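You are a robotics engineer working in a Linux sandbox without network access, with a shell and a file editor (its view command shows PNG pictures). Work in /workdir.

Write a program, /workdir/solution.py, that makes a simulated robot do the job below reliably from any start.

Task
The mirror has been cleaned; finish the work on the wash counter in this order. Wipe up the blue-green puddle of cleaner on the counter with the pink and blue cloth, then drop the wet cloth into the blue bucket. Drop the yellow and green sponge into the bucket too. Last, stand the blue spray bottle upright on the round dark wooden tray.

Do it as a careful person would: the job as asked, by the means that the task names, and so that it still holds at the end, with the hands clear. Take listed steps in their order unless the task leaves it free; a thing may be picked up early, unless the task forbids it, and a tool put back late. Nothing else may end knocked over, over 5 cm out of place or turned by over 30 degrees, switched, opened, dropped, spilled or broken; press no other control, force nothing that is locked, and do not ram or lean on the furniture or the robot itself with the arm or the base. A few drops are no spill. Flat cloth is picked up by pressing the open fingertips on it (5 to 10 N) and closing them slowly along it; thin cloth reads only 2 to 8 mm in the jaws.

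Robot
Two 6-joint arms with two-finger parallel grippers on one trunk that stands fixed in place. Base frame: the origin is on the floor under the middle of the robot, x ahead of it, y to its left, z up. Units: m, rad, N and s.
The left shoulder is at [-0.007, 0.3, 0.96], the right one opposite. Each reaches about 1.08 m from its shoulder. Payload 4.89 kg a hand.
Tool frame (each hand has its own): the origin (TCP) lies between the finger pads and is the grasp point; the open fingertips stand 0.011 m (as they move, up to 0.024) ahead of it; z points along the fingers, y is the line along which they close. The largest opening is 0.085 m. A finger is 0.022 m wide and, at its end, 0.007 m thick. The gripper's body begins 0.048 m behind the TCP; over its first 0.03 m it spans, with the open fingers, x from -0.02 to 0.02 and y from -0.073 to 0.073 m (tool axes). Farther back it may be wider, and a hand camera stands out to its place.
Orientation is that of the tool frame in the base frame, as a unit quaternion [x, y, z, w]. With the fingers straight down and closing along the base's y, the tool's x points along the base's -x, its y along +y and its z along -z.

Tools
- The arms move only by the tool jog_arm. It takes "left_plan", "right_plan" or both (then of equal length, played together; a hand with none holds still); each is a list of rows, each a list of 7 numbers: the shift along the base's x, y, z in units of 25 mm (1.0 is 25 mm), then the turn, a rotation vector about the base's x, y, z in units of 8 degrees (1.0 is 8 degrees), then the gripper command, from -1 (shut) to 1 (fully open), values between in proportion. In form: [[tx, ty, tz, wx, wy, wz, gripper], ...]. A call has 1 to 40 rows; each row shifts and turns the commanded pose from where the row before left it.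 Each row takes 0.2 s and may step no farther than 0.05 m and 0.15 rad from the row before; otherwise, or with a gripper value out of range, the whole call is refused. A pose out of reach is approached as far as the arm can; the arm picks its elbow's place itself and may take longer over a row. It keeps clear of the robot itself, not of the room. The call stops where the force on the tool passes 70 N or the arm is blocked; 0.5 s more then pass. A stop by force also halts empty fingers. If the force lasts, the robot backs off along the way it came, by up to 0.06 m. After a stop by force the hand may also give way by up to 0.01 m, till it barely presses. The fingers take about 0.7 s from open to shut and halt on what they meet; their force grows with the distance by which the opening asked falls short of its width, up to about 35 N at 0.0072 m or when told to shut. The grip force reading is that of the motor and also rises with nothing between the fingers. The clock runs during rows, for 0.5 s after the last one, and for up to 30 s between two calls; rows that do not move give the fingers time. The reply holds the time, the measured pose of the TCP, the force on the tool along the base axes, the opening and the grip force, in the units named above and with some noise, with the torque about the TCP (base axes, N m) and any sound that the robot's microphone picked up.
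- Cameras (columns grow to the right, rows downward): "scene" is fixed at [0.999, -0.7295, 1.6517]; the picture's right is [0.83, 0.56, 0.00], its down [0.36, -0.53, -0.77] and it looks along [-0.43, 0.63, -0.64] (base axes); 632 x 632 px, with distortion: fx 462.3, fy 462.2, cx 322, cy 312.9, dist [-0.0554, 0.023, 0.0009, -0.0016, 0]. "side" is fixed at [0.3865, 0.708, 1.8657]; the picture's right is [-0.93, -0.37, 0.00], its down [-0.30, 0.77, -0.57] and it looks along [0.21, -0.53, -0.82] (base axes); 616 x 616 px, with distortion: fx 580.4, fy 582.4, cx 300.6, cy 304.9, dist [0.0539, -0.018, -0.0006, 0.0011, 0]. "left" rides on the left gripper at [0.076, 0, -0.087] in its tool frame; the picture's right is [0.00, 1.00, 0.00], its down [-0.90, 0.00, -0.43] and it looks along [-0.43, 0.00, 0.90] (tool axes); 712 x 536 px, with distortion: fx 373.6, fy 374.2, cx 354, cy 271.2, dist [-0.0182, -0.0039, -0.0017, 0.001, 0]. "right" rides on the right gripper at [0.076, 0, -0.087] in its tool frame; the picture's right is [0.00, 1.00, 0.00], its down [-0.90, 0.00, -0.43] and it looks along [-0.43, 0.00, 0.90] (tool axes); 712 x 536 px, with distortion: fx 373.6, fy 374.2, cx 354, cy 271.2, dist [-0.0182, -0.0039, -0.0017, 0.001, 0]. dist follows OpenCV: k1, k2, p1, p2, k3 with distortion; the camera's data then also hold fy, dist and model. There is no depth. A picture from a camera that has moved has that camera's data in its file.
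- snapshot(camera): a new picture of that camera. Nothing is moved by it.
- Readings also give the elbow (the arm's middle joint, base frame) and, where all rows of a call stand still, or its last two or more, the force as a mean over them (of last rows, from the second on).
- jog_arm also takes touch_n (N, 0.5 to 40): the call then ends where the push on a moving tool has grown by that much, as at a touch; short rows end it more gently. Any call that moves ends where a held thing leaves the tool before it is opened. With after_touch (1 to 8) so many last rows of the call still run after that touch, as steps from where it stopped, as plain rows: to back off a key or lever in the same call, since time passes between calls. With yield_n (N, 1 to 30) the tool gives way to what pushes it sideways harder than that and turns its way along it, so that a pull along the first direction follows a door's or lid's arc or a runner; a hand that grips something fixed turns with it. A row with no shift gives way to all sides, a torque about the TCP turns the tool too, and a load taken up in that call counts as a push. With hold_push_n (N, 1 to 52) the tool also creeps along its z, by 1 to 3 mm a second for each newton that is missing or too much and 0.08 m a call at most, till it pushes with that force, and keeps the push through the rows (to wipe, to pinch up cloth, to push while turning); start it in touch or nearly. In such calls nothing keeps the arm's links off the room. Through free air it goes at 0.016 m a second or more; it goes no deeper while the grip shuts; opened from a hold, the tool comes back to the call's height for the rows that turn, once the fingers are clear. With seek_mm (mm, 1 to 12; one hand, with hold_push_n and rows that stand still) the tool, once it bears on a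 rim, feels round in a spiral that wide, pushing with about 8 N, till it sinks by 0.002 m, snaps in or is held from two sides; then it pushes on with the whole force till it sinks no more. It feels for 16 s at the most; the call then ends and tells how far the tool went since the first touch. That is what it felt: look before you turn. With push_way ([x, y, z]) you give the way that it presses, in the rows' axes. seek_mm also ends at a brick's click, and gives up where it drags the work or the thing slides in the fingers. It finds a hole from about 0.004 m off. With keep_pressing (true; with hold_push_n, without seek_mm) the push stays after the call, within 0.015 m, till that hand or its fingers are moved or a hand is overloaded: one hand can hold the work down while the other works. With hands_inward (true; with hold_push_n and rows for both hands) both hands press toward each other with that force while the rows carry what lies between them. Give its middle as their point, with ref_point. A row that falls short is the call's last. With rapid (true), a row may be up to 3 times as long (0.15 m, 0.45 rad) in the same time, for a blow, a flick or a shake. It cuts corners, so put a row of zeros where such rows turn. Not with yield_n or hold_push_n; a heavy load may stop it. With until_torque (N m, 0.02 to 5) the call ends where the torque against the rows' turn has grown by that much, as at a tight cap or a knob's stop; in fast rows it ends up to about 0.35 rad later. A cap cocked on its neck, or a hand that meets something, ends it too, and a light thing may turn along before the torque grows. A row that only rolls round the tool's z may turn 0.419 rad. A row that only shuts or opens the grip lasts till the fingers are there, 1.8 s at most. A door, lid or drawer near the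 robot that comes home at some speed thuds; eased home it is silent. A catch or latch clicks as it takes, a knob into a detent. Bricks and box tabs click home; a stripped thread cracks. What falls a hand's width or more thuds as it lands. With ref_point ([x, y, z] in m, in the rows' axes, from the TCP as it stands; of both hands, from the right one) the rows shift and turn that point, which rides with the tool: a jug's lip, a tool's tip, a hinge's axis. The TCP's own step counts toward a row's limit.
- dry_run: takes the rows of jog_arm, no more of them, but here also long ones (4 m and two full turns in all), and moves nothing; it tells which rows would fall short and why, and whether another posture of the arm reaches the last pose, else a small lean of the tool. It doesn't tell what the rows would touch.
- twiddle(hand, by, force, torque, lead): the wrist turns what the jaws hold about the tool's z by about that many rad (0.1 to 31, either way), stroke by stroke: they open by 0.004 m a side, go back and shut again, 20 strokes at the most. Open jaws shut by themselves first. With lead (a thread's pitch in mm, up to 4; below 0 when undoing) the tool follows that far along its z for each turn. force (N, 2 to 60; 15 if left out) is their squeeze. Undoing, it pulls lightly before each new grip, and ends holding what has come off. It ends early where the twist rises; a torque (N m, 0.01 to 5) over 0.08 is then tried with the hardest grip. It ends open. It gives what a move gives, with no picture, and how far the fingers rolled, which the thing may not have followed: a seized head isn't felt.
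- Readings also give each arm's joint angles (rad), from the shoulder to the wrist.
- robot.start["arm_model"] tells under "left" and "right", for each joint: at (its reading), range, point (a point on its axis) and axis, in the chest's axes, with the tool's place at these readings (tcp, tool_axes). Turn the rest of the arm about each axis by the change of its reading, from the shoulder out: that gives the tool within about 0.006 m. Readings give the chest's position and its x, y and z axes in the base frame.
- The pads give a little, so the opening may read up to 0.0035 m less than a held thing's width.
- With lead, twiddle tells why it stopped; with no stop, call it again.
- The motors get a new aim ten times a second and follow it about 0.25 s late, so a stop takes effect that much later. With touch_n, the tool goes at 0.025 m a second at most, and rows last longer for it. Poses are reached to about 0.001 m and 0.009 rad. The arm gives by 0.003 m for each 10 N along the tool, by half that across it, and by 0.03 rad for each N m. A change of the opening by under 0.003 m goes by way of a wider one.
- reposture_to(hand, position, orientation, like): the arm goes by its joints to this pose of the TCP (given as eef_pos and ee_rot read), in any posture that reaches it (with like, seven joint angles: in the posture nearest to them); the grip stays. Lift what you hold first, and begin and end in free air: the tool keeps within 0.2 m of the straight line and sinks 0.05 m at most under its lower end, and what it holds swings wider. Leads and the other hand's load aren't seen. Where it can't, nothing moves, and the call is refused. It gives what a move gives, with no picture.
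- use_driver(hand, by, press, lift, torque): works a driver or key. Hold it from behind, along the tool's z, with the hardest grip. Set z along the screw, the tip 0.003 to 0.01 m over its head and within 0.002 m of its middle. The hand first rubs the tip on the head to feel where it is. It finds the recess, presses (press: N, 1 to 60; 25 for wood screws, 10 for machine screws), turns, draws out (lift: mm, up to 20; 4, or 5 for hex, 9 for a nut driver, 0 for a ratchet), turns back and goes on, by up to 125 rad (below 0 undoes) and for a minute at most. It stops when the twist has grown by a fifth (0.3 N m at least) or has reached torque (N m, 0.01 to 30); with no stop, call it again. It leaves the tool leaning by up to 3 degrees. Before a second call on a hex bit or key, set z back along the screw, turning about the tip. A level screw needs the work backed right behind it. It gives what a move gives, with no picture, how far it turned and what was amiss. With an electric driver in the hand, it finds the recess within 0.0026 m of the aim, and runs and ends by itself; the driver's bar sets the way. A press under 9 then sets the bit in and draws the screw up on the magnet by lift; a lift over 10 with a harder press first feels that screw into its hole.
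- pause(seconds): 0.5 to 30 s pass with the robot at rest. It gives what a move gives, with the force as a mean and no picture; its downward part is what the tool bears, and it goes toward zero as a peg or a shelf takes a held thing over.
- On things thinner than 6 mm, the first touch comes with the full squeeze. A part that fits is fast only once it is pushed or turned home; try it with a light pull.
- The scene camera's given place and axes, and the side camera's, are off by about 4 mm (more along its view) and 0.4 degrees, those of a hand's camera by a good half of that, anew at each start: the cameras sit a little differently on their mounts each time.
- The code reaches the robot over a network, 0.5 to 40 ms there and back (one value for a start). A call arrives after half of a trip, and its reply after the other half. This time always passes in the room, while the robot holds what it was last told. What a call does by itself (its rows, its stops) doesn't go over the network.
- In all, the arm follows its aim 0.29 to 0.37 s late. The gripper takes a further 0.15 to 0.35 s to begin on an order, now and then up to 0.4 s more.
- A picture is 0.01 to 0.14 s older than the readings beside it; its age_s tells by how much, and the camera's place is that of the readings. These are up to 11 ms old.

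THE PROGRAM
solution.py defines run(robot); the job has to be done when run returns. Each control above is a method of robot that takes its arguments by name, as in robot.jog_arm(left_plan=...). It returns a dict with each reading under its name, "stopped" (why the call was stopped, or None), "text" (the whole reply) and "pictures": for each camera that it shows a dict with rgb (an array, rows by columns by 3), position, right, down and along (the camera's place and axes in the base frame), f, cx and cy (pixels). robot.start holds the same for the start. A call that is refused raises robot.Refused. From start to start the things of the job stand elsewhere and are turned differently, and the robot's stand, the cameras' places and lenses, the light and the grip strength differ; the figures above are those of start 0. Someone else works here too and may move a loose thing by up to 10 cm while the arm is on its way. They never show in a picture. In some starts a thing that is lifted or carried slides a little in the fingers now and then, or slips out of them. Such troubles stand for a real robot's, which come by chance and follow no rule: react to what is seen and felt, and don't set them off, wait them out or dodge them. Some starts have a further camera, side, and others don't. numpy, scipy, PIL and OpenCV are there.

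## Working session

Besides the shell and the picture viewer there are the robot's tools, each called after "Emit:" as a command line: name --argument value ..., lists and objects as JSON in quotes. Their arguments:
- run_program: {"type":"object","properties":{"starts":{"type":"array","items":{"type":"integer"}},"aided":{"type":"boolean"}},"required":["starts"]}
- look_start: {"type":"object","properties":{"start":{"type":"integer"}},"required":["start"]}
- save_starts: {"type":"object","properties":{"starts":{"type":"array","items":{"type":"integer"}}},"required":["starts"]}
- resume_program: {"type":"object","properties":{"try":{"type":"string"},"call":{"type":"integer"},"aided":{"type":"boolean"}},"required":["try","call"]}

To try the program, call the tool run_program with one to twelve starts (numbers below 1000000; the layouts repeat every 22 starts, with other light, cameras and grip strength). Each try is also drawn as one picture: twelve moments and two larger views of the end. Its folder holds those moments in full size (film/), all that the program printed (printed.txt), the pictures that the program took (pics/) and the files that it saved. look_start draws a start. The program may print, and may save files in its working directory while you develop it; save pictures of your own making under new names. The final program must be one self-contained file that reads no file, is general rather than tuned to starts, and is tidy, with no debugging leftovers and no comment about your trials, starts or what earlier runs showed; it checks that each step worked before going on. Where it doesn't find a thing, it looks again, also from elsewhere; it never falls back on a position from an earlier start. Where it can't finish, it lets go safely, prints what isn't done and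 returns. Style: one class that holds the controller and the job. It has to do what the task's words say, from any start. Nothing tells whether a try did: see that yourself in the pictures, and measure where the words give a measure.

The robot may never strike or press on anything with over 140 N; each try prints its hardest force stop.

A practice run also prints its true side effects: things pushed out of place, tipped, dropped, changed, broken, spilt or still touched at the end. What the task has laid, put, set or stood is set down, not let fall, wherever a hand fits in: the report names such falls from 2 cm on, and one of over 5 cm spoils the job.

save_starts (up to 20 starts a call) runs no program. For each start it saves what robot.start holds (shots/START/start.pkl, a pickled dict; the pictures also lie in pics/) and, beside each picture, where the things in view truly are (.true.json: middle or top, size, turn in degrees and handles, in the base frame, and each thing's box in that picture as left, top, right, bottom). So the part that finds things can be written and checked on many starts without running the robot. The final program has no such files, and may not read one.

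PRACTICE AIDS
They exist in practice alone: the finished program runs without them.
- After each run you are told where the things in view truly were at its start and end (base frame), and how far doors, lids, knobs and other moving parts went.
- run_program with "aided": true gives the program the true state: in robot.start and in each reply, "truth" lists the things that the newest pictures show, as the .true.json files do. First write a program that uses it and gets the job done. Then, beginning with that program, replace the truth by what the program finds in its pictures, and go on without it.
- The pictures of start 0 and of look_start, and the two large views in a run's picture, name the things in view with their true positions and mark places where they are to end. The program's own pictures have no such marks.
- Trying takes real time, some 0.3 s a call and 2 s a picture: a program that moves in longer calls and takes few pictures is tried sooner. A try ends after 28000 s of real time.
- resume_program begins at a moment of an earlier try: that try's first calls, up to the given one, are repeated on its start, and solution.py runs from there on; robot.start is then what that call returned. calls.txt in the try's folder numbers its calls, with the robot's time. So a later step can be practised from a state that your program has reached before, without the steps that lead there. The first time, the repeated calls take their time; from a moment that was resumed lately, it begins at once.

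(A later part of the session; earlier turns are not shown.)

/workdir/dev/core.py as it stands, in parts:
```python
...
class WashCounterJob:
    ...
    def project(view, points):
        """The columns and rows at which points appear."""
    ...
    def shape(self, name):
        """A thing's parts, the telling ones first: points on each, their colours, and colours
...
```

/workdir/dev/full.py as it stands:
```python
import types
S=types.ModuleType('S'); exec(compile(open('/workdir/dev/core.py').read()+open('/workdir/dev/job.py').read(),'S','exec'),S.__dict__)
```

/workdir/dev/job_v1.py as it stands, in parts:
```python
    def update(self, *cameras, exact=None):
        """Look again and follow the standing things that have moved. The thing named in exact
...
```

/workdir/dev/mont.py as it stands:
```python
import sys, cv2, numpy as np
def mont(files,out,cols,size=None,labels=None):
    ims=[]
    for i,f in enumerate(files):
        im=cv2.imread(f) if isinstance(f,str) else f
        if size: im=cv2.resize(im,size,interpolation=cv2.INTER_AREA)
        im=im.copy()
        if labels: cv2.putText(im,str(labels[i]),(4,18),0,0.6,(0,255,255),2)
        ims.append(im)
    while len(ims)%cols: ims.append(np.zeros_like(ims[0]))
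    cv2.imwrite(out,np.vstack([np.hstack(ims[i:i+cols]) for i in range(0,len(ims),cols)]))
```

Emit:
run_program --starts '[220,221,222,239,240,333,446,560,671,782,894,9015]'

```text
start 220: the program ran to its end; ended at 266 s after 126 calls; force stops 0; side effects: none; picture: runs/014_start220/film.png
truly, at the start (base frame, m): cleaning cloth middle [0.92, -0.19, 0.817]; bucket middle [0.65, 0.365, 0.932], turned -62.0 degrees; sponge middle [0.552, -0.361, 0.816]; glass cleaner spray middle [0.561, -0.243, 0.935], turned -6.0 degrees; round tray top [0.92, -0.196, 0.805], turned -177.0 degrees; glass cleaner spray trigger middle [0.525, -0.239, 1.025], turned to -0.0 degrees (shut 0.0, open 20.0); bucket handle middle [0.533, 0.302, 1.038], turned to 93.0 degrees (shut 93.0, open -93.0)
truly, at the end (base frame, m): cleaning cloth middle [0.653, 0.368, 0.814]; bucket middle [0.65, 0.365, 0.932], turned -62.0 degrees; sponge middle [0.691, 0.342, 0.831]; glass cleaner spray middle [0.917, -0.2, 0.94], turned -3.0 degrees; round tray top [0.92, -0.196, 0.805], turned -177.0 degrees; bucket handle middle [0.533, 0.302, 1.038], turned to 93.0 degrees (shut 93.0, open -93.0)
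truly, parts that move: glass cleaner spray trigger turns from 0 (shut) to 20 (open) degrees: -0 at the start, -0 to -0 on the way, -0 at the end; bucket handle turns from 93 (shut) to -93 (open) degrees: 93 at the start, 93 to 93 on the way, 93 at the end; amenity box lid turns from 0 (shut) to 100 (open) degrees: -0 at the start, -0 to -0 on the way, -0 at the end; basin stopper slides from 0 (shut) to 13 (open) mm: 13 at the start, 13 to 13 on the way, 13 at the end; towel ring turns from 0 (shut) to 100 (open) degrees: 0 at the start, 0 to 0 on the way, 0 at the end
The job is done.

start 221: the program ran to its end; ended at 294 s after 150 calls; force stops 0; side effects: none; picture: runs/014_start221/film.png
truly, at the start (base frame, m): cleaning cloth middle [0.886, -0.146, 0.818]; bucket middle [0.603, 0.409, 0.932], turned 20.0 degrees; sponge middle [0.507, -0.04, 0.816]; glass cleaner spray middle [0.64, -0.225, 0.935], turned -6.0 degrees; round tray top [0.892, -0.145, 0.805], turned -90.0 degrees; glass cleaner spray trigger middle [0.604, -0.221, 1.025], turned to -0.0 degrees (shut 0.0, open 20.0); bucket handle middle [0.649, 0.284, 1.038], turned to 93.0 degrees (shut 93.0, open -93.0)
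truly, at the end (base frame, m): bucket middle [0.603, 0.409, 0.932], turned 20.0 degrees; sponge middle [0.575, 0.457, 0.838]; glass cleaner spray middle [0.884, -0.149, 0.94], turned -7.0 degrees; round tray top [0.892, -0.145, 0.805], turned -90.0 degrees
truly, parts that move: glass cleaner spray trigger turns from 0 (shut) to 20 (open) degrees: -0 at the start, -0 to -0 on the way, -0 at the end; bucket handle turns from 93 (shut) to -93 (open) degrees: 93 at the start, 93 to 93 on the way, 93 at the end; amenity box lid turns from 0 (shut) to 100 (open) degrees: -0 at the start, -0 to -0 on the way, -0 at the end; basin stopper slides from 0 (shut) to 13 (open) mm: 13 at the start, 13 to 13 on the way, 13 at the end; towel ring turns from 0 (shut) to 100 (open) degrees: 0 at the start, 0 to 0 on the way, 0 at the end
The job is done.

start 222: the program ran to its end; ended at 276 s after 139 calls; force stops 0; side effects: none; picture: runs/014_start222/film.png
truly, at the start (base frame, m): cleaning cloth middle [0.886, -0.195, 0.818]; bucket middle [0.627, 0.246, 0.932], turned -29.0 degrees; sponge middle [0.534, -0.309, 0.816]; glass cleaner spray middle [0.63, -0.307, 0.935], turned -90.0 degrees; round tray top [0.892, -0.195, 0.805], turned -90.0 degrees; bucket handle middle [0.563, 0.13, 1.038], turned to 93.0 degrees (shut 93.0, open -93.0); glass cleaner spray trigger middle [0.63, -0.271, 1.025], turned to -0.0 degrees (shut 0.0, open 20.0)
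truly, at the end (base frame, m): cleaning cloth middle [0.651, 0.22, 0.815]; bucket middle [0.627, 0.246, 0.932], turned -29.0 degrees; sponge middle [0.584, 0.267, 0.83]; glass cleaner spray middle [0.894, -0.194, 0.94], turned -121.0 degrees; round tray top [0.892, -0.195, 0.805], turned -90.0 degrees; bucket handle middle [0.563, 0.13, 1.038], turned to 93.0 degrees (shut 93.0, open -93.0)
truly, parts that move: bucket handle turns from 93 (shut) to -93 (open) degrees: 93 at the start, 93 to 93 on the way, 93 at the end; glass cleaner spray trigger turns from 0 (shut) to 20 (open) degrees: -0 at the start, -0 to -0 on the way, -0 at the end; amenity box lid turns from 0 (shut) to 100 (open) degrees: -0 at the start, -0 to -0 on the way, -0 at the end; towel ring turns from 0 (shut) to 100 (open) degrees: 0 at the start, 0 to 0 on the way, 0 at the end
The job is done.

start 239: the program ran to its end; ended at 269 s after 128 calls; force stops 0; side effects: none; picture: runs/014_start239/film.png
truly, at the start (base frame, m): cleaning cloth middle [0.836, -0.145, 0.818]; bucket middle [0.536, 0.344, 0.932], turned -15.0 degrees; sponge middle [0.468, -0.266, 0.816]; glass cleaner spray middle [0.581, -0.293, 0.935], turned -97.0 degrees; round tray top [0.842, -0.145, 0.805], turned -90.0 degrees; bucket handle middle [0.501, 0.216, 1.038], turned to 93.0 degrees (shut 93.0, open -93.0); glass cleaner spray trigger middle [0.586, -0.256, 1.025], turned to -0.0 degrees (shut 0.0, open 20.0)
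truly, at the end (base frame, m): cleaning cloth middle [0.534, 0.319, 0.814]; bucket middle [0.536, 0.344, 0.932], turned -15.0 degrees; sponge middle [0.5, 0.351, 0.836]; glass cleaner spray middle [0.843, -0.141, 0.94], turned -97.0 degrees; round tray top [0.842, -0.145, 0.805], turned -90.0 degrees; bucket handle middle [0.501, 0.216, 1.038], turned to 93.0 degrees (shut 93.0, open -93.0)
truly, parts that move: bucket handle turns from 93 (shut) to -93 (open) degrees: 93 at the start, 93 to 93 on the way, 93 at the end; glass cleaner spray trigger turns from 0 (shut) to 20 (open) degrees: -0 at the start, -0 to -0 on the way, -0 at the end; amenity box lid turns from 0 (shut) to 100 (open) degrees: -0 at the start, -0 to -0 on the way, -0 at the end; towel ring turns from 0 (shut) to 100 (open) degrees: 0 at the start, 0 to 0 on the way, 0 at the end
The job is done.

start 240: the program ran to its end; ended at 277 s after 127 calls; force stops 0; side effects: none; picture: runs/014_start240/film.png
truly, at the start (base frame, m): cleaning cloth middle [0.862, -0.077, 0.817]; bucket middle [0.604, 0.35, 0.932], turned -120.0 degrees; sponge middle [0.596, -0.25, 0.816]; glass cleaner spray middle [0.615, -0.124, 0.935], turned 103.0 degrees; round tray top [0.862, -0.071, 0.805], turned -1.0 degrees; glass cleaner spray trigger middle [0.623, -0.159, 1.025], turned to -0.0 degrees (shut 0.0, open 20.0); bucket handle middle [0.489, 0.415, 1.038], turned to 93.0 degrees (shut 93.0, open -93.0)
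truly, at the end (base frame, m): cleaning cloth middle [0.583, 0.348, 0.815]; bucket middle [0.604, 0.35, 0.932], turned -120.0 degrees; sponge middle [0.63, 0.299, 0.834]; glass cleaner spray middle [0.853, -0.08, 0.94], turned 66.0 degrees; round tray top [0.862, -0.071, 0.805], turned -1.0 degrees
truly, parts that move: glass cleaner spray trigger turns from 0 (shut) to 20 (open) degrees: -0 at the start, -0 to -0 on the way, -0 at the end; bucket handle turns from 93 (shut) to -93 (open) degrees: 93 at the start, 93 to 93 on the way, 93 at the end; amenity box lid turns from 0 (shut) to 100 (open) degrees: -0 at the start, -0 to -0 on the way, -0 at the end; basin stopper slides from 0 (shut) to 13 (open) mm: 13 at the start, 13 to 13 on the way, 13 at the end; towel ring turns from 0 (shut) to 100 (open) degrees: 0 at the start, 0 to 0 on the way, 0 at the end
The job is done.

start 333: the program ran to its end; ended at 285 s after 132 calls; force stops 0; side effects: none; picture: runs/014_start333/film.png
truly, at the start (base frame, m): cleaning cloth middle [0.886, -0.096, 0.818]; bucket middle [0.638, 0.352, 0.932], turned 175.0 degrees; sponge middle [0.513, -0.048, 0.816]; glass cleaner spray middle [0.631, -0.175, 0.935], turned 122.0 degrees; round tray top [0.892, -0.095, 0.805], turned -90.0 degrees; glass cleaner spray trigger middle [0.651, -0.206, 1.025], turned to -0.0 degrees (shut 0.0, open 20.0); bucket handle middle [0.649, 0.484, 1.038], turned to 93.0 degrees (shut 93.0, open -93.0)
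truly, at the end (base frame, m): cleaning cloth middle [0.649, 0.344, 0.816]; bucket middle [0.638, 0.352, 0.932], turned 175.0 degrees; sponge middle [0.611, 0.393, 0.832]; glass cleaner spray middle [0.896, -0.097, 0.94], turned 170.0 degrees; round tray top [0.892, -0.095, 0.805], turned -90.0 degrees
truly, parts that move: glass cleaner spray trigger turns from 0 (shut) to 20 (open) degrees: -0 at the start, -0 to -0 on the way, -0 at the end; bucket handle turns from 93 (shut) to -93 (open) degrees: 93 at the start, 93 to 93 on the way, 93 at the end; amenity box lid turns from 0 (shut) to 100 (open) degrees: -0 at the start, -0 to -0 on the way, -0 at the end; basin stopper slides from 0 (shut) to 13 (open) mm: 13 at the start, 13 to 13 on the way, 13 at the end; towel ring turns from 0 (shut) to 100 (open) degrees: 0 at the start, 0 to 0 on the way, 0 at the end
The job is done.

start 446: the program ran to its end; ended at 257 s after 126 calls; force stops 0; side effects: none; picture: runs/014_start446/film.png
truly, at the start (base frame, m): cleaning cloth middle [0.886, -0.145, 0.818]; bucket middle [0.57, 0.392, 0.932], turned -90.0 degrees; sponge middle [0.592, -0.173, 0.816]; glass cleaner spray middle [0.639, -0.287, 0.935], turned -171.0 degrees; round tray top [0.892, -0.145, 0.805], turned -90.0 degrees; bucket handle middle [0.437, 0.391, 1.038], turned to 93.0 degrees (shut 93.0, open -93.0); glass cleaner spray trigger middle [0.676, -0.281, 1.025], turned to -0.0 degrees (shut 0.0, open 20.0)
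truly, at the end (base frame, m): cleaning cloth middle [0.571, 0.378, 0.813]; bucket middle [0.57, 0.392, 0.932], turned -90.0 degrees; sponge middle [0.537, 0.415, 0.831]; glass cleaner spray middle [0.895, -0.145, 0.94], turned -171.0 degrees; round tray top [0.892, -0.145, 0.805], turned -90.0 degrees
truly, parts that move: bucket handle turns from 93 (shut) to -93 (open) degrees: 93 at the start, 93 to 93 on the way, 93 at the end; glass cleaner spray trigger turns from 0 (shut) to 20 (open) degrees: -0 at the start, -0 to -0 on the way, -0 at the end; amenity box lid turns from 0 (shut) to 100 (open) degrees: -0 at the start, -0 to -0 on the way, -0 at the end; basin stopper slides from 0 (shut) to 13 (open) mm: 13 at the start, 13 to 13 on the way, 13 at the end; towel ring turns from 0 (shut) to 100 (open) degrees: 0 at the start, 0 to 0 on the way, 0 at the end
The job is done.

start 560: the program ran to its end; ended at 304 s after 144 calls; force stops 0; side effects: none; picture: runs/014_start560/film.png
truly, at the start (base frame, m): cleaning cloth middle [0.936, -0.146, 0.818]; bucket middle [0.672, 0.232, 0.932], turned -178.0 degrees; sponge middle [0.596, -0.143, 0.816]; glass cleaner spray middle [0.663, -0.299, 0.935], turned -132.0 degrees; round tray top [0.942, -0.145, 0.805], turned -90.0 degrees; glass cleaner spray trigger middle [0.687, -0.272, 1.025], turned to -0.0 degrees (shut 0.0, open 20.0)
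truly, at the end (base frame, m): cleaning cloth middle [0.672, 0.204, 0.815]; bucket middle [0.672, 0.232, 0.932], turned -178.0 degrees; sponge middle [0.686, 0.194, 0.845]; glass cleaner spray middle [0.948, -0.144, 0.94], turned -142.0 degrees; round tray top [0.942, -0.145, 0.805], turned -90.0 degrees
truly, parts that move: glass cleaner spray trigger turns from 0 (shut) to 20 (open) degrees: -0 at the start, -0 to -0 on the way, -0 at the end; amenity box lid turns from 0 (shut) to 100 (open) degrees: -0 at the start, -0 to -0 on the way, -0 at the end; basin stopper slides from 0 (shut) to 13 (open) mm: 13 at the start, 13 to 13 on the way, 13 at the end; towel ring turns from 0 (shut) to 100 (open) degrees: 0 at the start, 0 to 0 on the way, 0 at the end; bucket handle turns from 93 (shut) to -93 (open) degrees: 93 at the start, 93 to 93 on the way, 93 at the end
While trying to drop the sponge into the bucket: stopped in row 5 (right hand): the held thing left the tool; the commanded pose is now the measured one
The job is done.

start 671: the program ran to its end; ended at 317 s after 167 calls; force stops 0; side effects: none; picture: runs/014_start671/film.png
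truly, at the start (base frame, m): cleaning cloth middle [0.886, -0.145, 0.818]; bucket middle [0.575, 0.198, 0.932], turned 177.0 degrees; sponge middle [0.524, -0.309, 0.816]; glass cleaner spray middle [0.67, -0.286, 0.935], turned -54.0 degrees; round tray top [0.892, -0.145, 0.805], turned -90.0 degrees; glass cleaner spray trigger middle [0.648, -0.256, 1.025], turned to -0.0 degrees (shut 0.0, open 20.0); bucket handle middle [0.582, 0.331, 1.038], turned to 93.0 degrees (shut 93.0, open -93.0)
truly, at the end (base frame, m): cleaning cloth middle [0.597, 0.216, 0.816]; bucket middle [0.575, 0.198, 0.932], turned 177.0 degrees; sponge middle [0.553, 0.155, 0.829]; glass cleaner spray middle [0.89, -0.148, 0.94], turned -18.0 degrees; round tray top [0.892, -0.145, 0.805], turned -90.0 degrees
truly, parts that move: glass cleaner spray trigger turns from 0 (shut) to 20 (open) degrees: -0 at the start, -0 to -0 on the way, -0 at the end; bucket handle turns from 93 (shut) to -93 (open) degrees: 93 at the start, 93 to 93 on the way, 93 at the end; amenity box lid turns from 0 (shut) to 100 (open) degrees: -0 at the start, -0 to -0 on the way, -0 at the end; basin stopper slides from 0 (shut) to 13 (open) mm: 13 at the start, 13 to 13 on the way, 13 at the end; towel ring turns from 0 (shut) to 100 (open) degrees: 0 at the start, 0 to 0 on the way, 0 at the end
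The job is done.

start 782: the program ran to its end; ended at 252 s after 123 calls; force stops 0; side effects: none; picture: runs/014_start782/film.png
truly, at the start (base frame, m): cleaning cloth middle [0.869, -0.164, 0.817]; bucket middle [0.62, 0.219, 0.932], turned 79.0 degrees; sponge middle [0.512, -0.142, 0.816]; glass cleaner spray middle [0.569, -0.307, 0.935], turned -105.0 degrees; round tray top [0.869, -0.17, 0.805], turned -179.0 degrees; glass cleaner spray trigger middle [0.578, -0.271, 1.025], turned to -0.0 degrees (shut 0.0, open 20.0); bucket handle middle [0.75, 0.193, 1.038], turned to 93.0 degrees (shut 93.0, open -93.0)
truly, at the end (base frame, m): cleaning cloth middle [0.637, 0.223, 0.815]; bucket middle [0.62, 0.219, 0.932], turned 79.0 degrees; sponge middle [0.565, 0.178, 0.841]; glass cleaner spray middle [0.868, -0.165, 0.94], turned -106.0 degrees; round tray top [0.869, -0.17, 0.805], turned -179.0 degrees
truly, parts that move: glass cleaner spray trigger turns from 0 (shut) to 20 (open) degrees: -0 at the start, -0 to -0 on the way, -0 at the end; bucket handle turns from 93 (shut) to -93 (open) degrees: 93 at the start, 93 to 93 on the way, 93 at the end; amenity box lid turns from 0 (shut) to 100 (open) degrees: -0 at the start, -0 to -0 on the way, -0 at the end; towel ring turns from 0 (shut) to 100 (open) degrees: 0 at the start, 0 to 0 on the way, 0 at the end
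The job is done.

start 894: the program ran to its end; ended at 262 s after 127 calls; force stops 0; side effects: none; picture: runs/014_start894/film.png
truly, at the start (base frame, m): cleaning cloth middle [0.836, -0.196, 0.818]; bucket middle [0.557, 0.232, 0.932], turned 81.0 degrees; sponge middle [0.463, -0.268, 0.816]; glass cleaner spray middle [0.564, -0.266, 0.935], turned -98.0 degrees; round tray top [0.842, -0.195, 0.805], turned -90.0 degrees; glass cleaner spray trigger middle [0.57, -0.229, 1.025], turned to -0.0 degrees (shut 0.0, open 20.0); bucket handle middle [0.688, 0.21, 1.038], turned to 93.0 degrees (shut 93.0, open -93.0)
truly, at the end (base frame, m): cleaning cloth middle [0.574, 0.216, 0.815]; bucket middle [0.557, 0.232, 0.932], turned 81.0 degrees; sponge middle [0.534, 0.262, 0.834]; glass cleaner spray middle [0.836, -0.191, 0.94], turned -98.0 degrees
truly, parts that move: glass cleaner spray trigger turns from 0 (shut) to 20 (open) degrees: -0 at the start, -0 to -0 on the way, -0 at the end; bucket handle turns from 93 (shut) to -93 (open) degrees: 93 at the start, 93 to 93 on the way, 93 at the end; amenity box lid turns from 0 (shut) to 100 (open) degrees: -0 at the start, -0 to -0 on the way, -0 at the end; basin stopper slides from 0 (shut) to 13 (open) mm: 13 at the start, 13 to 13 on the way, 13 at the end; towel ring turns from 0 (shut) to 100 (open) degrees: 0 at the start, 0 to 0 on the way, 0 at the end
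The job is done.

start 9015: the program ran to its end; ended at 245 s after 120 calls; force stops 0; side effects: none; picture: runs/014_start9015/film.png
truly, at the start (base frame, m): cleaning cloth middle [0.886, -0.195, 0.818]; bucket middle [0.572, 0.391, 0.932], turned -4.0 degrees; sponge middle [0.529, -0.292, 0.816]; glass cleaner spray middle [0.671, -0.224, 0.935], turned -125.0 degrees; round tray top [0.892, -0.195, 0.805], turned -90.0 degrees; glass cleaner spray trigger middle [0.693, -0.194, 1.025], turned to -0.0 degrees (shut 0.0, open 20.0); bucket handle middle [0.563, 0.259, 1.038], turned to 93.0 degrees (shut 93.0, open -93.0)
truly, at the end (base frame, m): cleaning cloth middle [0.562, 0.378, 0.816]; bucket middle [0.572, 0.391, 0.932], turned -4.0 degrees; sponge middle [0.592, 0.435, 0.838]; glass cleaner spray middle [0.892, -0.191, 0.94], turned -125.0 degrees; round tray top [0.892, -0.195, 0.805], turned -90.0 degrees; bucket handle middle [0.563, 0.259, 1.038], turned to 93.0 degrees (shut 93.0, open -93.0)
truly, parts that move: glass cleaner spray trigger turns from 0 (shut) to 20 (open) degrees: -0 at the start, -0 to -0 on the way, -0 at the end; bucket handle turns from 93 (shut) to -93 (open) degrees: 93 at the start, 93 to 93 on the way, 93 at the end; amenity box lid turns from 0 (shut) to 100 (open) degrees: -0 at the start, -0 to -0 on the way, -0 at the end; basin stopper slides from 0 (shut) to 13 (open) mm: 13 at the start, 13 to 13 on the way, 13 at the end; towel ring turns from 0 (shut) to 100 (open) degrees: 0 at the start, 0 to 0 on the way, 0 at the end
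The job is done.
```

```bash
cd /workdir; ls runs/014_start221 runs/014_start221/pics runs/014_start221/film | head -120; cat dev/t_wet4.py dev/t_bin.py; head -30 runs/014_start221/calls.txt
```

```text
runs/014_start221:
calls.txt
film
film.png
pics
printed.txt
solution.py

runs/014_start221/film:
00_0s.png
01_23s.png
02_42s.png
03_67s.png
04_96s.png
05_107s.png
06_128s.png
07_154s.png
08_184s.png
09_217s.png
10_252s.png
11_294s.png

runs/014_start221/pics:
000_left.json
000_left.png
000_right.json
000_right.png
000_scene.json
000_scene.png
000_side.json
000_side.png
003_right.json
003_right.png
004_left.json
004_left.png
008_right.json
008_right.png
009_left.json
009_left.png
010_scene.json
010_scene.png
011_side.json
011_side.png
014_right.json
014_right.png
021_right.json
021_right.png
022_left.json
022_left.png
023_scene.json
023_scene.png
024_side.json
024_side.png
053_right.json
053_right.png
054_left.json
054_left.png
055_scene.json
055_scene.png
056_side.json
056_side.png
059_right.json
059_right.png
060_left.json
060_left.png
061_scene.json
061_scene.png
062_side.json
062_side.png
069_right.json
069_right.png
070_left.json
070_left.png
071_scene.json
071_scene.png
072_side.json
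072_side.png
075_right.json
075_right.png
076_left.json
076_left.png
077_scene.json
077_scene.png
078_side.json
078_side.png
085_right.json
085_right.png
086_left.json
086_left.png
087_scene.json
087_scene.png
088_side.json
088_side.png
091_right.json
091_right.png
092_left.json
092_left.png
093_scene.json
093_scene.png
094_side.json
094_side.png
101_right.json
101_right.png
102_left.json
102_left.png
103_scene.json
103_scene.png
104_side.json
104_side.png
108_right.json
108_right.png
109_left.json
109_left.png
110_scene.json
110_scene.png
111_side.json
111_side.png
116_right.json
116_right.png
120_right.json
"""ortho views (left camera) of the puddle at each inspection and at the end (right+left)"""
from sets import *
from full import S
import cv2
from mont import mont
W=pickle.load(open('/workdir/dev/worlds.pkl','rb'))
ims=[];labs=[];N=6
for run in sys.argv[1:]:
    s=int(run.split('start')[1]); j=new_job(S.WashCounterJob); G=groups(run); c=W[s%22]['puddle'].mean(0)
    xs,ys=np.meshgrid(np.linspace(0.16,-0.16,300),np.linspace(0.16,-0.16,300),indexing='ij'); pts=np.dstack([c[0]+xs,c[1]+ys,0*xs+0.8])
    L=open('/workdir/runs/'+run+'/log.txt').read().split('\n')
    n=0; marks=[]; paths=[]
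    for l in L:
        m=re.match(r'#(\d+)',l)
        if m: n=int(m.group(1))
        if 'wet left' in l: marks.append(n); paths.append([])
        if l.strip().startswith('path') and paths: paths[-1].append(np.array(eval(l.split('path')[1])))
    pick=[G[0]]+[next(g for g in G if g['n']>m) for m in marks[1:]]
    row=[]
    for k,g in enumerate(pick[:N-1]+[G[-1]]):
        last=g is G[-1]
        see(j,g,['right'] if last else ['left']); v=j.views[0]
        im=j.sample(v,v['rgb'],pts)[...,::-1].copy()
        if not last:
          for p in paths[k]:
            q=np.c_[(0.16-(p[:,1]-c[1]))/0.32*300,(0.16-(p[:,0]-c[0]))/0.32*300].astype(np.int32)
            cv2.polylines(im,[q],False,(0,0,255),1); cv2.circle(im,tuple(map(int,q[0])),3,(0,0,255),1)
        if last:
            while len(row)<N-1: row.append(np.zeros_like(im)); labs.append('')
        row.append(im); labs.append(f"{s} "+('end' if last else str(k)))
    ims+=row
mont(ims,'/workdir/view/a.png',N,labels=labs)
from sets import *
from full import S
from mont import mont
import cv2
ims=[];labs=[]
for run in sys.argv[1:]:
    j=new_job(S.WashCounterJob); G=groups(run); L=open('/workdir/runs/'+run+'/log.txt').read().split('\n'); n=0; ev=[]
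    for l in L:
        m=re.match(r'#(\d+)',l)
        if m: n=int(m.group(1))
        if 'in bucket' in l: ev.append((n+1,l.split()[2]))
    for n,name in ev[:2]:
        g=next(g for g in G if g['n']>=n); see(j,g); j.place['bucket']=np.r_[g['truth']['bucket'][:2],0]; j.look=lambda *a:None
        r=j.seen_in_bucket(name); v=j.views[0]; im=np.clip(v['rgb'][...,::-1]*1.6,0,255).astype(np.uint8).copy()
        m=j.colour_mask(v,S.COLOURS_IN_SHADE[name]); cv2.drawContours(im,cv2.findContours(m.astype(np.uint8),cv2.RETR_LIST,cv2.CHAIN_APPROX_NONE)[0],-1,(0,0,255),1)
        cv2.drawContours(im,cv2.findContours(v['hidden'].astype(np.uint8),cv2.RETR_LIST,cv2.CHAIN_APPROX_NONE)[0],-1,(0,255,255),1)
        place=j.place['bucket'][None]
        bottom = j.outline(v, j.placed(np.vstack([j.circle(0.1, 0), j.circle(0.115, 0.11)]), place)[0])
        cv2.drawContours(im,cv2.findContours(bottom.astype(np.uint8),cv2.RETR_LIST,cv2.CHAIN_APPROX_NONE)[0],-1,(0,255,0),1)
        ims.append(im); labs.append(f"{run[9:]} {name} {r} {(m&bottom).sum()} {(m&~bottom).sum()}"); print(labs[-1],end=' | ')
mont(ims,'/workdir/view/a.png',6,size=(320,241),labels=labs)
1 2.4 s jog_arm
2 5.0 s jog_arm
3 5.0 s snapshot
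4 5.2 s snapshot
5 16.0 s jog_arm
6 16.0 s snapshot
7 16.2 s snapshot
8 16.4 s snapshot
9 16.6 s snapshot
10 23.0 s jog_arm
11 23.0 s snapshot
12 26.8 s jog_arm
13 32.8 s jog_arm
14 34.9 s jog_arm
15 41.8 s jog_arm
16 41.8 s snapshot
17 41.9 s snapshot
18 42.1 s snapshot
19 42.2 s snapshot
20 46.2 s jog_arm
21 48.1 s jog_arm
22 52.5 s jog_arm
23 53.8 s jog_arm
24 60.8 s jog_arm
25 62.1 s jog_arm
26 63.8 s jog_arm
27 67.5 s jog_arm
28 68.8 s jog_arm
29 74.6 s jog_arm
30 75.9 s jog_arm
```

View /workdir/runs/014_start221/film.png

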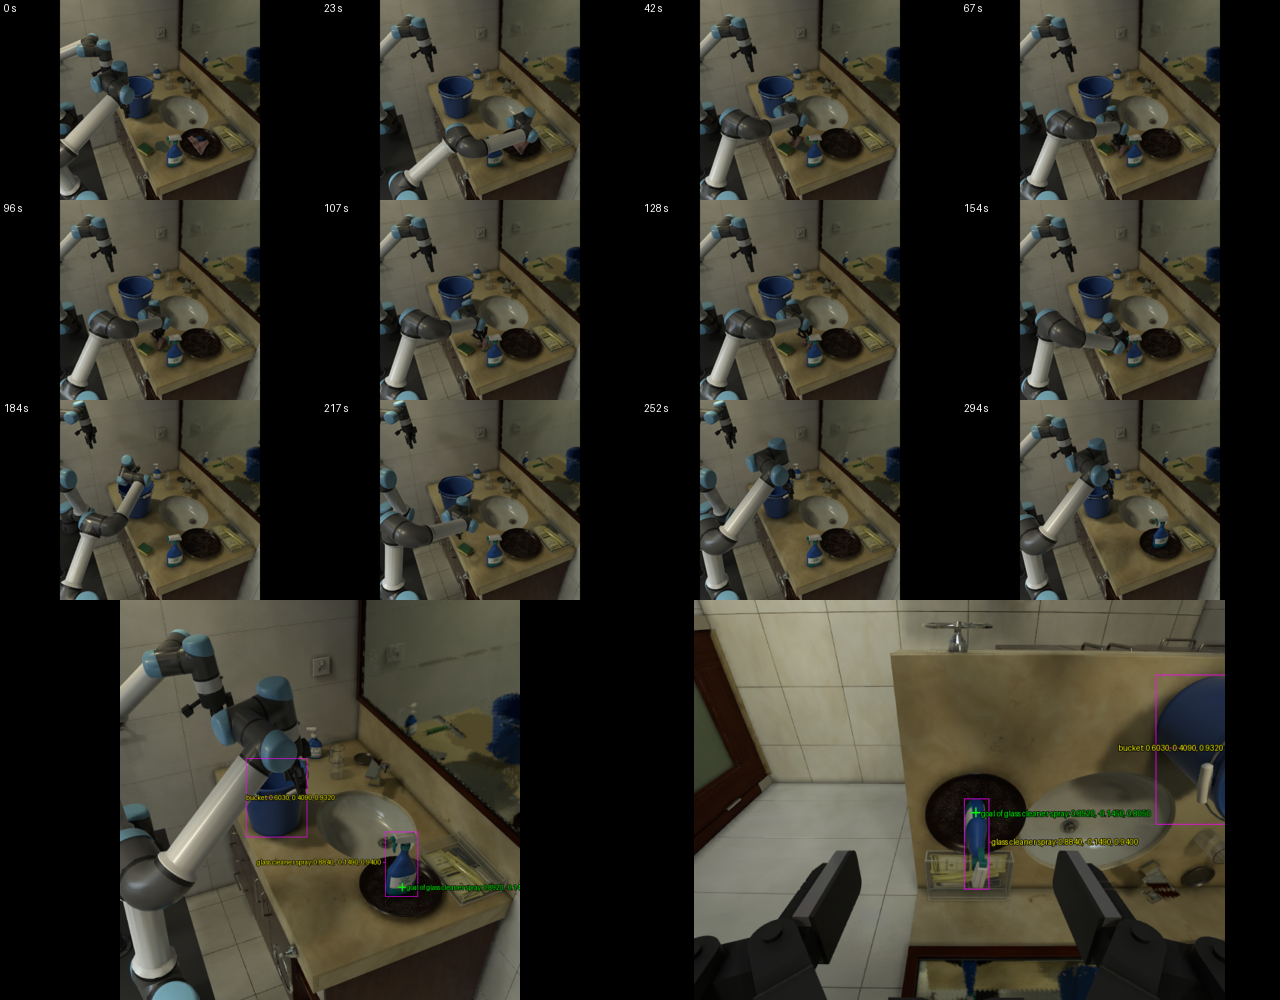

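```bash
cd /workdir/dev; cat ../runs/014_start221/pics/003_right.json; cat > t_end.py <<'E'
"""before / after views of the puddle area and the last view into the bucket, from a run's pictures alone"""
import sys,glob,json,re,pickle,cv2,numpy as np
from full import S
from mont import mont
J=S.WashCounterJob; W=pickle.load(open('/workdir/dev/worlds.pkl','rb'))
def load(p):
    d=json.load(open(p[:-4]+'.json')); d=d.get('camera_data',d)
    v={k:np.array(d[k],float) for k in('position','right','down','along','dist')}; v.update({k:d[k] for k in('f','fy','cx','cy')}); v['rgb']=cv2.imread(p); return v
def ortho(v,c,h=0.2,n=400):
    xs,ys=np.meshgrid(np.linspace(h,-h,n),np.linspace(h,-h,n),indexing='ij')
    return cv2.remap(v['rgb'],*J.project(v,np.dstack([c[0]+xs,c[1]+ys,0*xs+0.8])),cv2.INTER_CUBIC)
def bright(im,to=150): return np.clip(im*(to/np.median(im[...,2])),0,255).astype(np.uint8)
ims=[];labs=[];bs=[];bl=[]
for run in sys.argv[1:]:
    s=int(run.split('start')[1]); c=W[s%22]['puddle'].mean(0); b=W[s%22]['bucket']
    R=sorted(glob.glob(f'/workdir/runs/{run}/pics/*_right.png'))
    ims+=[bright(ortho(load(R[1]),c)),bright(ortho(load(R[-1]),c))]; labs+=[f'{s} before',f'{s} end']
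    over=[p for p in R if np.linalg.norm(load(p)['position'][:2]-b[:2])<0.2 and load(p)['position'][2]<1.4]
    bs.append(np.clip(load(over[-1])['rgb']*2.0,0,255).astype(np.uint8)); bl.append(f'{s} {over[-1][-13:-10]}')
mont(ims,'/workdir/view/a.png',6,size=(320,320),labels=labs); mont(bs,'/workdir/view/b.png',4,size=(440,331),labels=bl)
E
python t_end.py $(cd ../runs; ls -d 014_*)
```

```text
{"position": [0.3922, -0.2014, 1.4939], "right": [-0.0013, 1.0, 0.001], "down": [0.8289, 0.0005, 0.5595], "along": [0.5595, 0.0016, -0.8289], "f": 373.6, "cx": 354.0, "cy": 271.2, "fy": 374.2, "dist": [-0.0182, -0.0039, -0.0017, 0.001, 0], "model": "radial", "age_s": 0.107}
```

View /workdir/view/a.png

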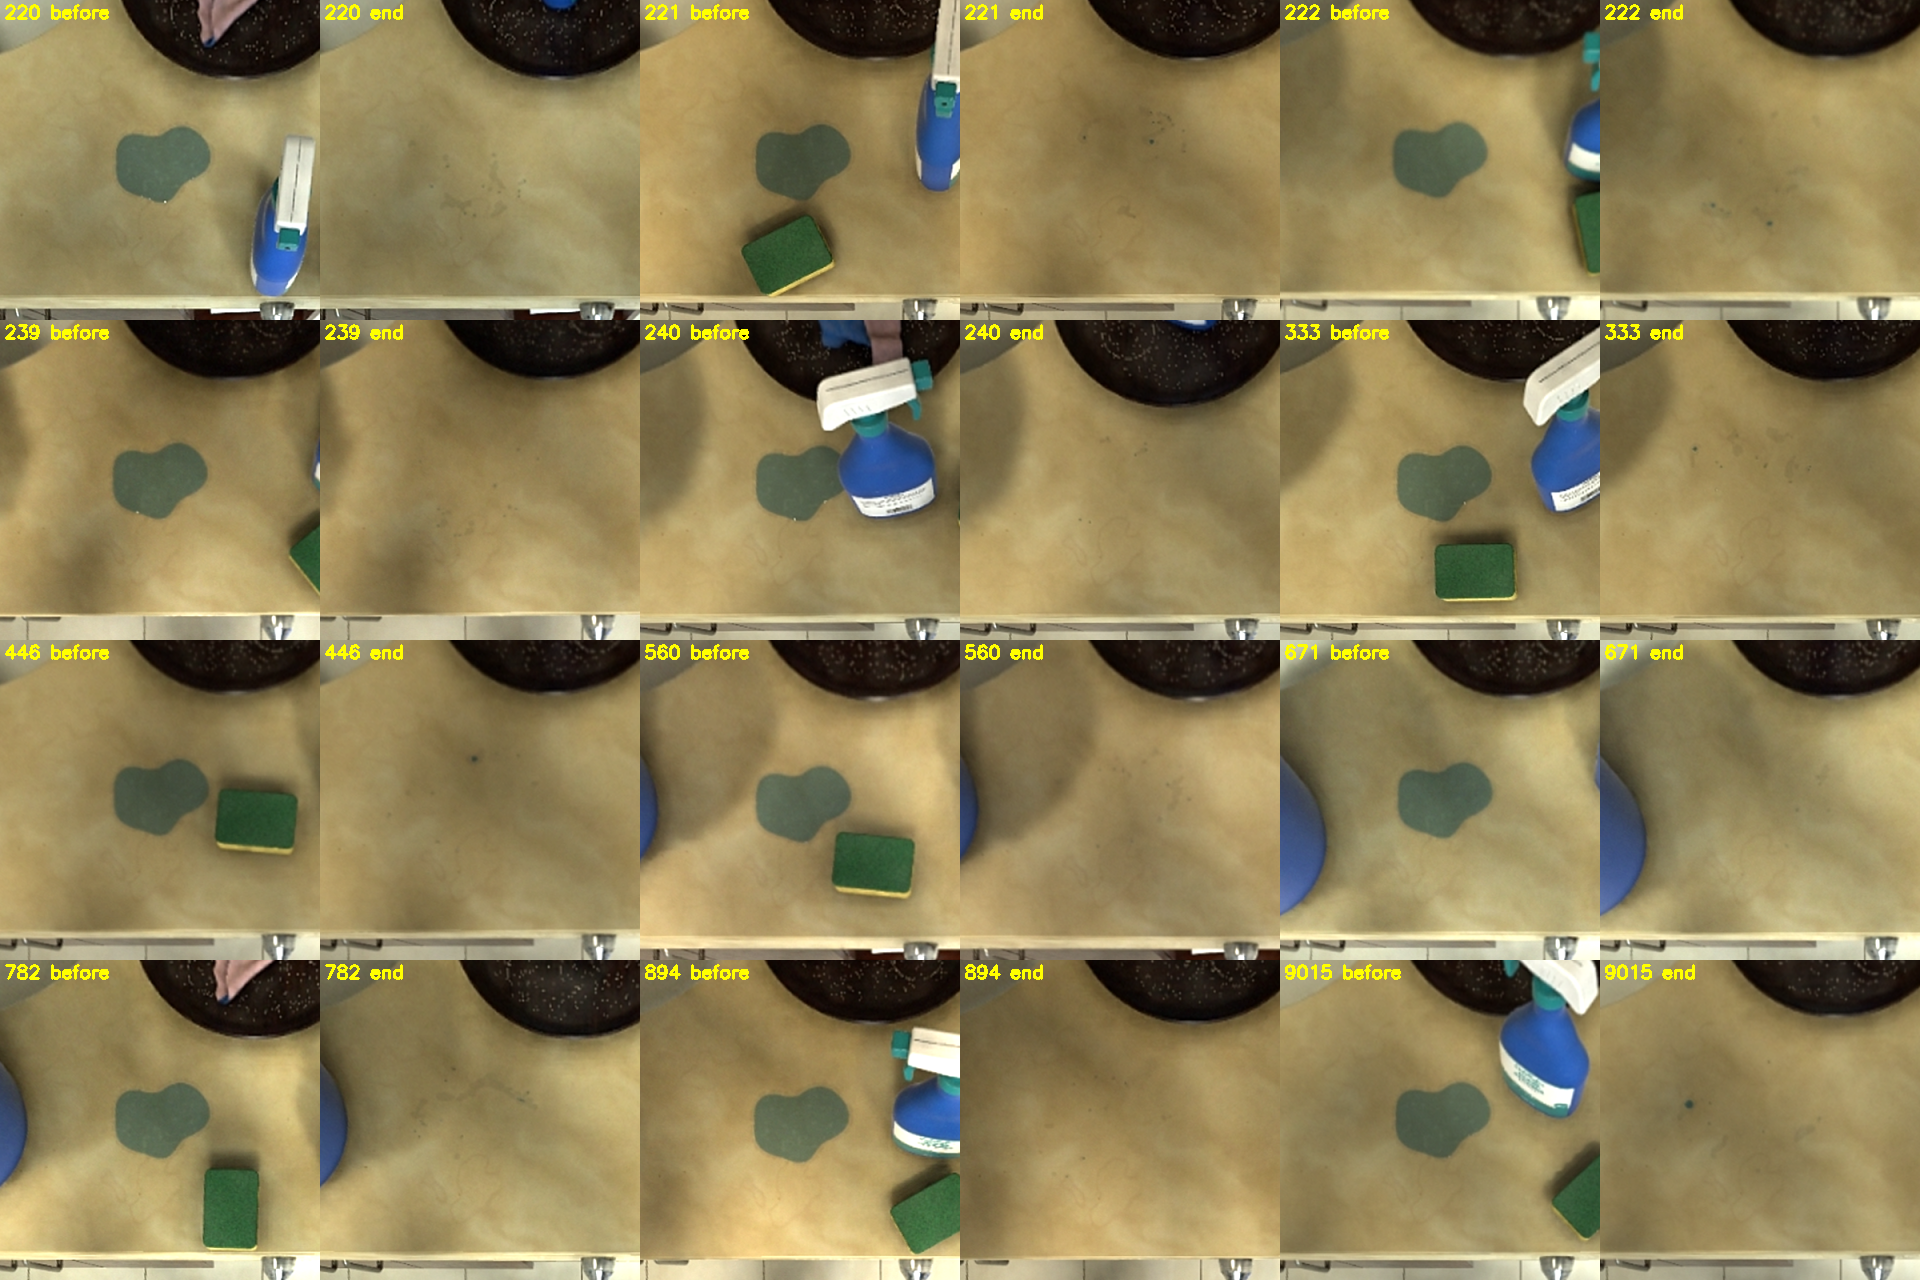

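View /workdir/view/b.png

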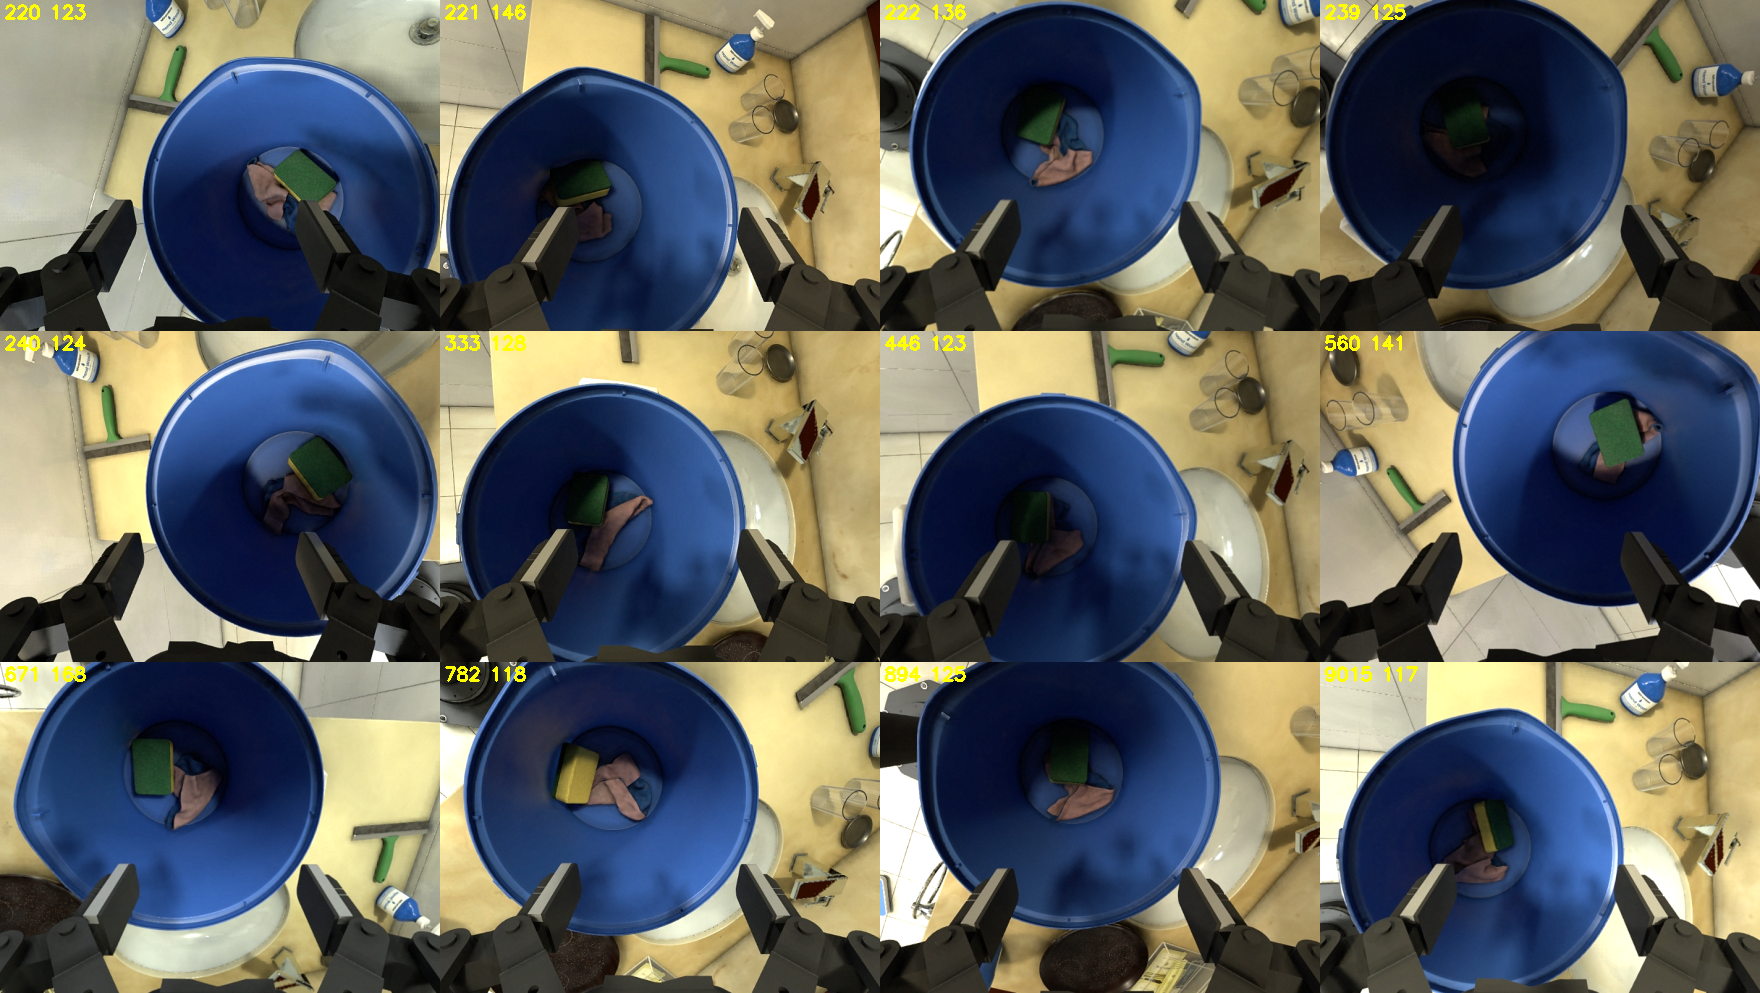

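```bash
cd /workdir; ls runs/014_*/pics/000_side.png | wc -l; for d in shots/*; do [ -f $d/pics/000_side.png ] || echo -n "$(basename $d) "; done; echo; ls shots | wc -l; ls runs/014_start560/pics/*_right.png | sed 's/.*\///' | tr '\n' ' '; sed -n 70,125p runs/014_start560/calls.txt | tr '\n' ';'; cd dev; python - <<'E'
import glob,cv2,numpy as np
from mont import mont
ims=[];labs=[]
for r in sorted(glob.glob('/workdir/runs/014_*')):
    f=sorted(glob.glob(r+'/film/*.png'))[-1]; im=cv2.imread(f); h,w=im.shape[:2]
    ims.append(np.clip(im[h//4:,:]*1.4,0,255).astype(np.uint8)); labs.append(r.split('start')[1])
mont(ims,'/workdir/view/a.png',4,size=(440,440),labels=labs)
E
```

```text
12

80
000_right.png 003_right.png 007_right.png 013_right.png 020_right.png 052_right.png 058_right.png 075_right.png 082_right.png 091_right.png 095_right.png 100_right.png 105_right.png 107_right.png 116_right.png 121_right.png 126_right.png 128_right.png 132_right.png 134_right.png 141_right.png 145_right.png 148_right.png 153_right.png 156_right.png 161_right.png 169_right.png 70 157.5 s jog_arm;71 159.6 s jog_arm;72 161.7 s jog_arm;73 161.7 s snapshot;74 167.4 s jog_arm;75 171.8 s jog_arm;76 171.8 s snapshot;77 172.0 s snapshot;78 178.6 s jog_arm;79 184.6 s jog_arm;80 184.6 s snapshot;81 184.7 s snapshot;82 184.9 s snapshot;83 185.1 s snapshot;84 189.9 s jog_arm;85 189.9 s snapshot;86 193.7 s jog_arm;87 193.7 s snapshot;88 196.3 s jog_arm;89 198.1 s jog_arm;90 199.6 s jog_arm;91 205.3 s jog_arm;92 207.2 s jog_arm;93 211.7 s jog_arm;94 211.7 s snapshot;95 211.8 s snapshot;96 217.9 s jog_arm;97 223.7 s jog_arm;98 223.7 s snapshot;99 223.8 s snapshot;100 223.9 s snapshot;101 224.1 s snapshot;102 228.2 s jog_arm;103 228.2 s snapshot;104 231.8 s jog_arm;105 231.8 s snapshot;106 234.6 s jog_arm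;107 236.3 s jog_arm;108 236.3 s snapshot;109 243.1 s jog_arm;110 243.1 s snapshot;111 243.2 s snapshot;112 243.3 s snapshot;113 243.4 s snapshot;114 248.2 s jog_arm;115 250.1 s jog_arm;116 252.0 s jog_arm;117 252.0 s snapshot;118 259.2 s jog_arm;119 263.5 s jog_arm;120 263.5 s snapshot;121 263.7 s snapshot;122 269.5 s jog_arm;123 269.5 s snapshot;124 269.6 s snapshot;125 269.8 s snapshot;
```

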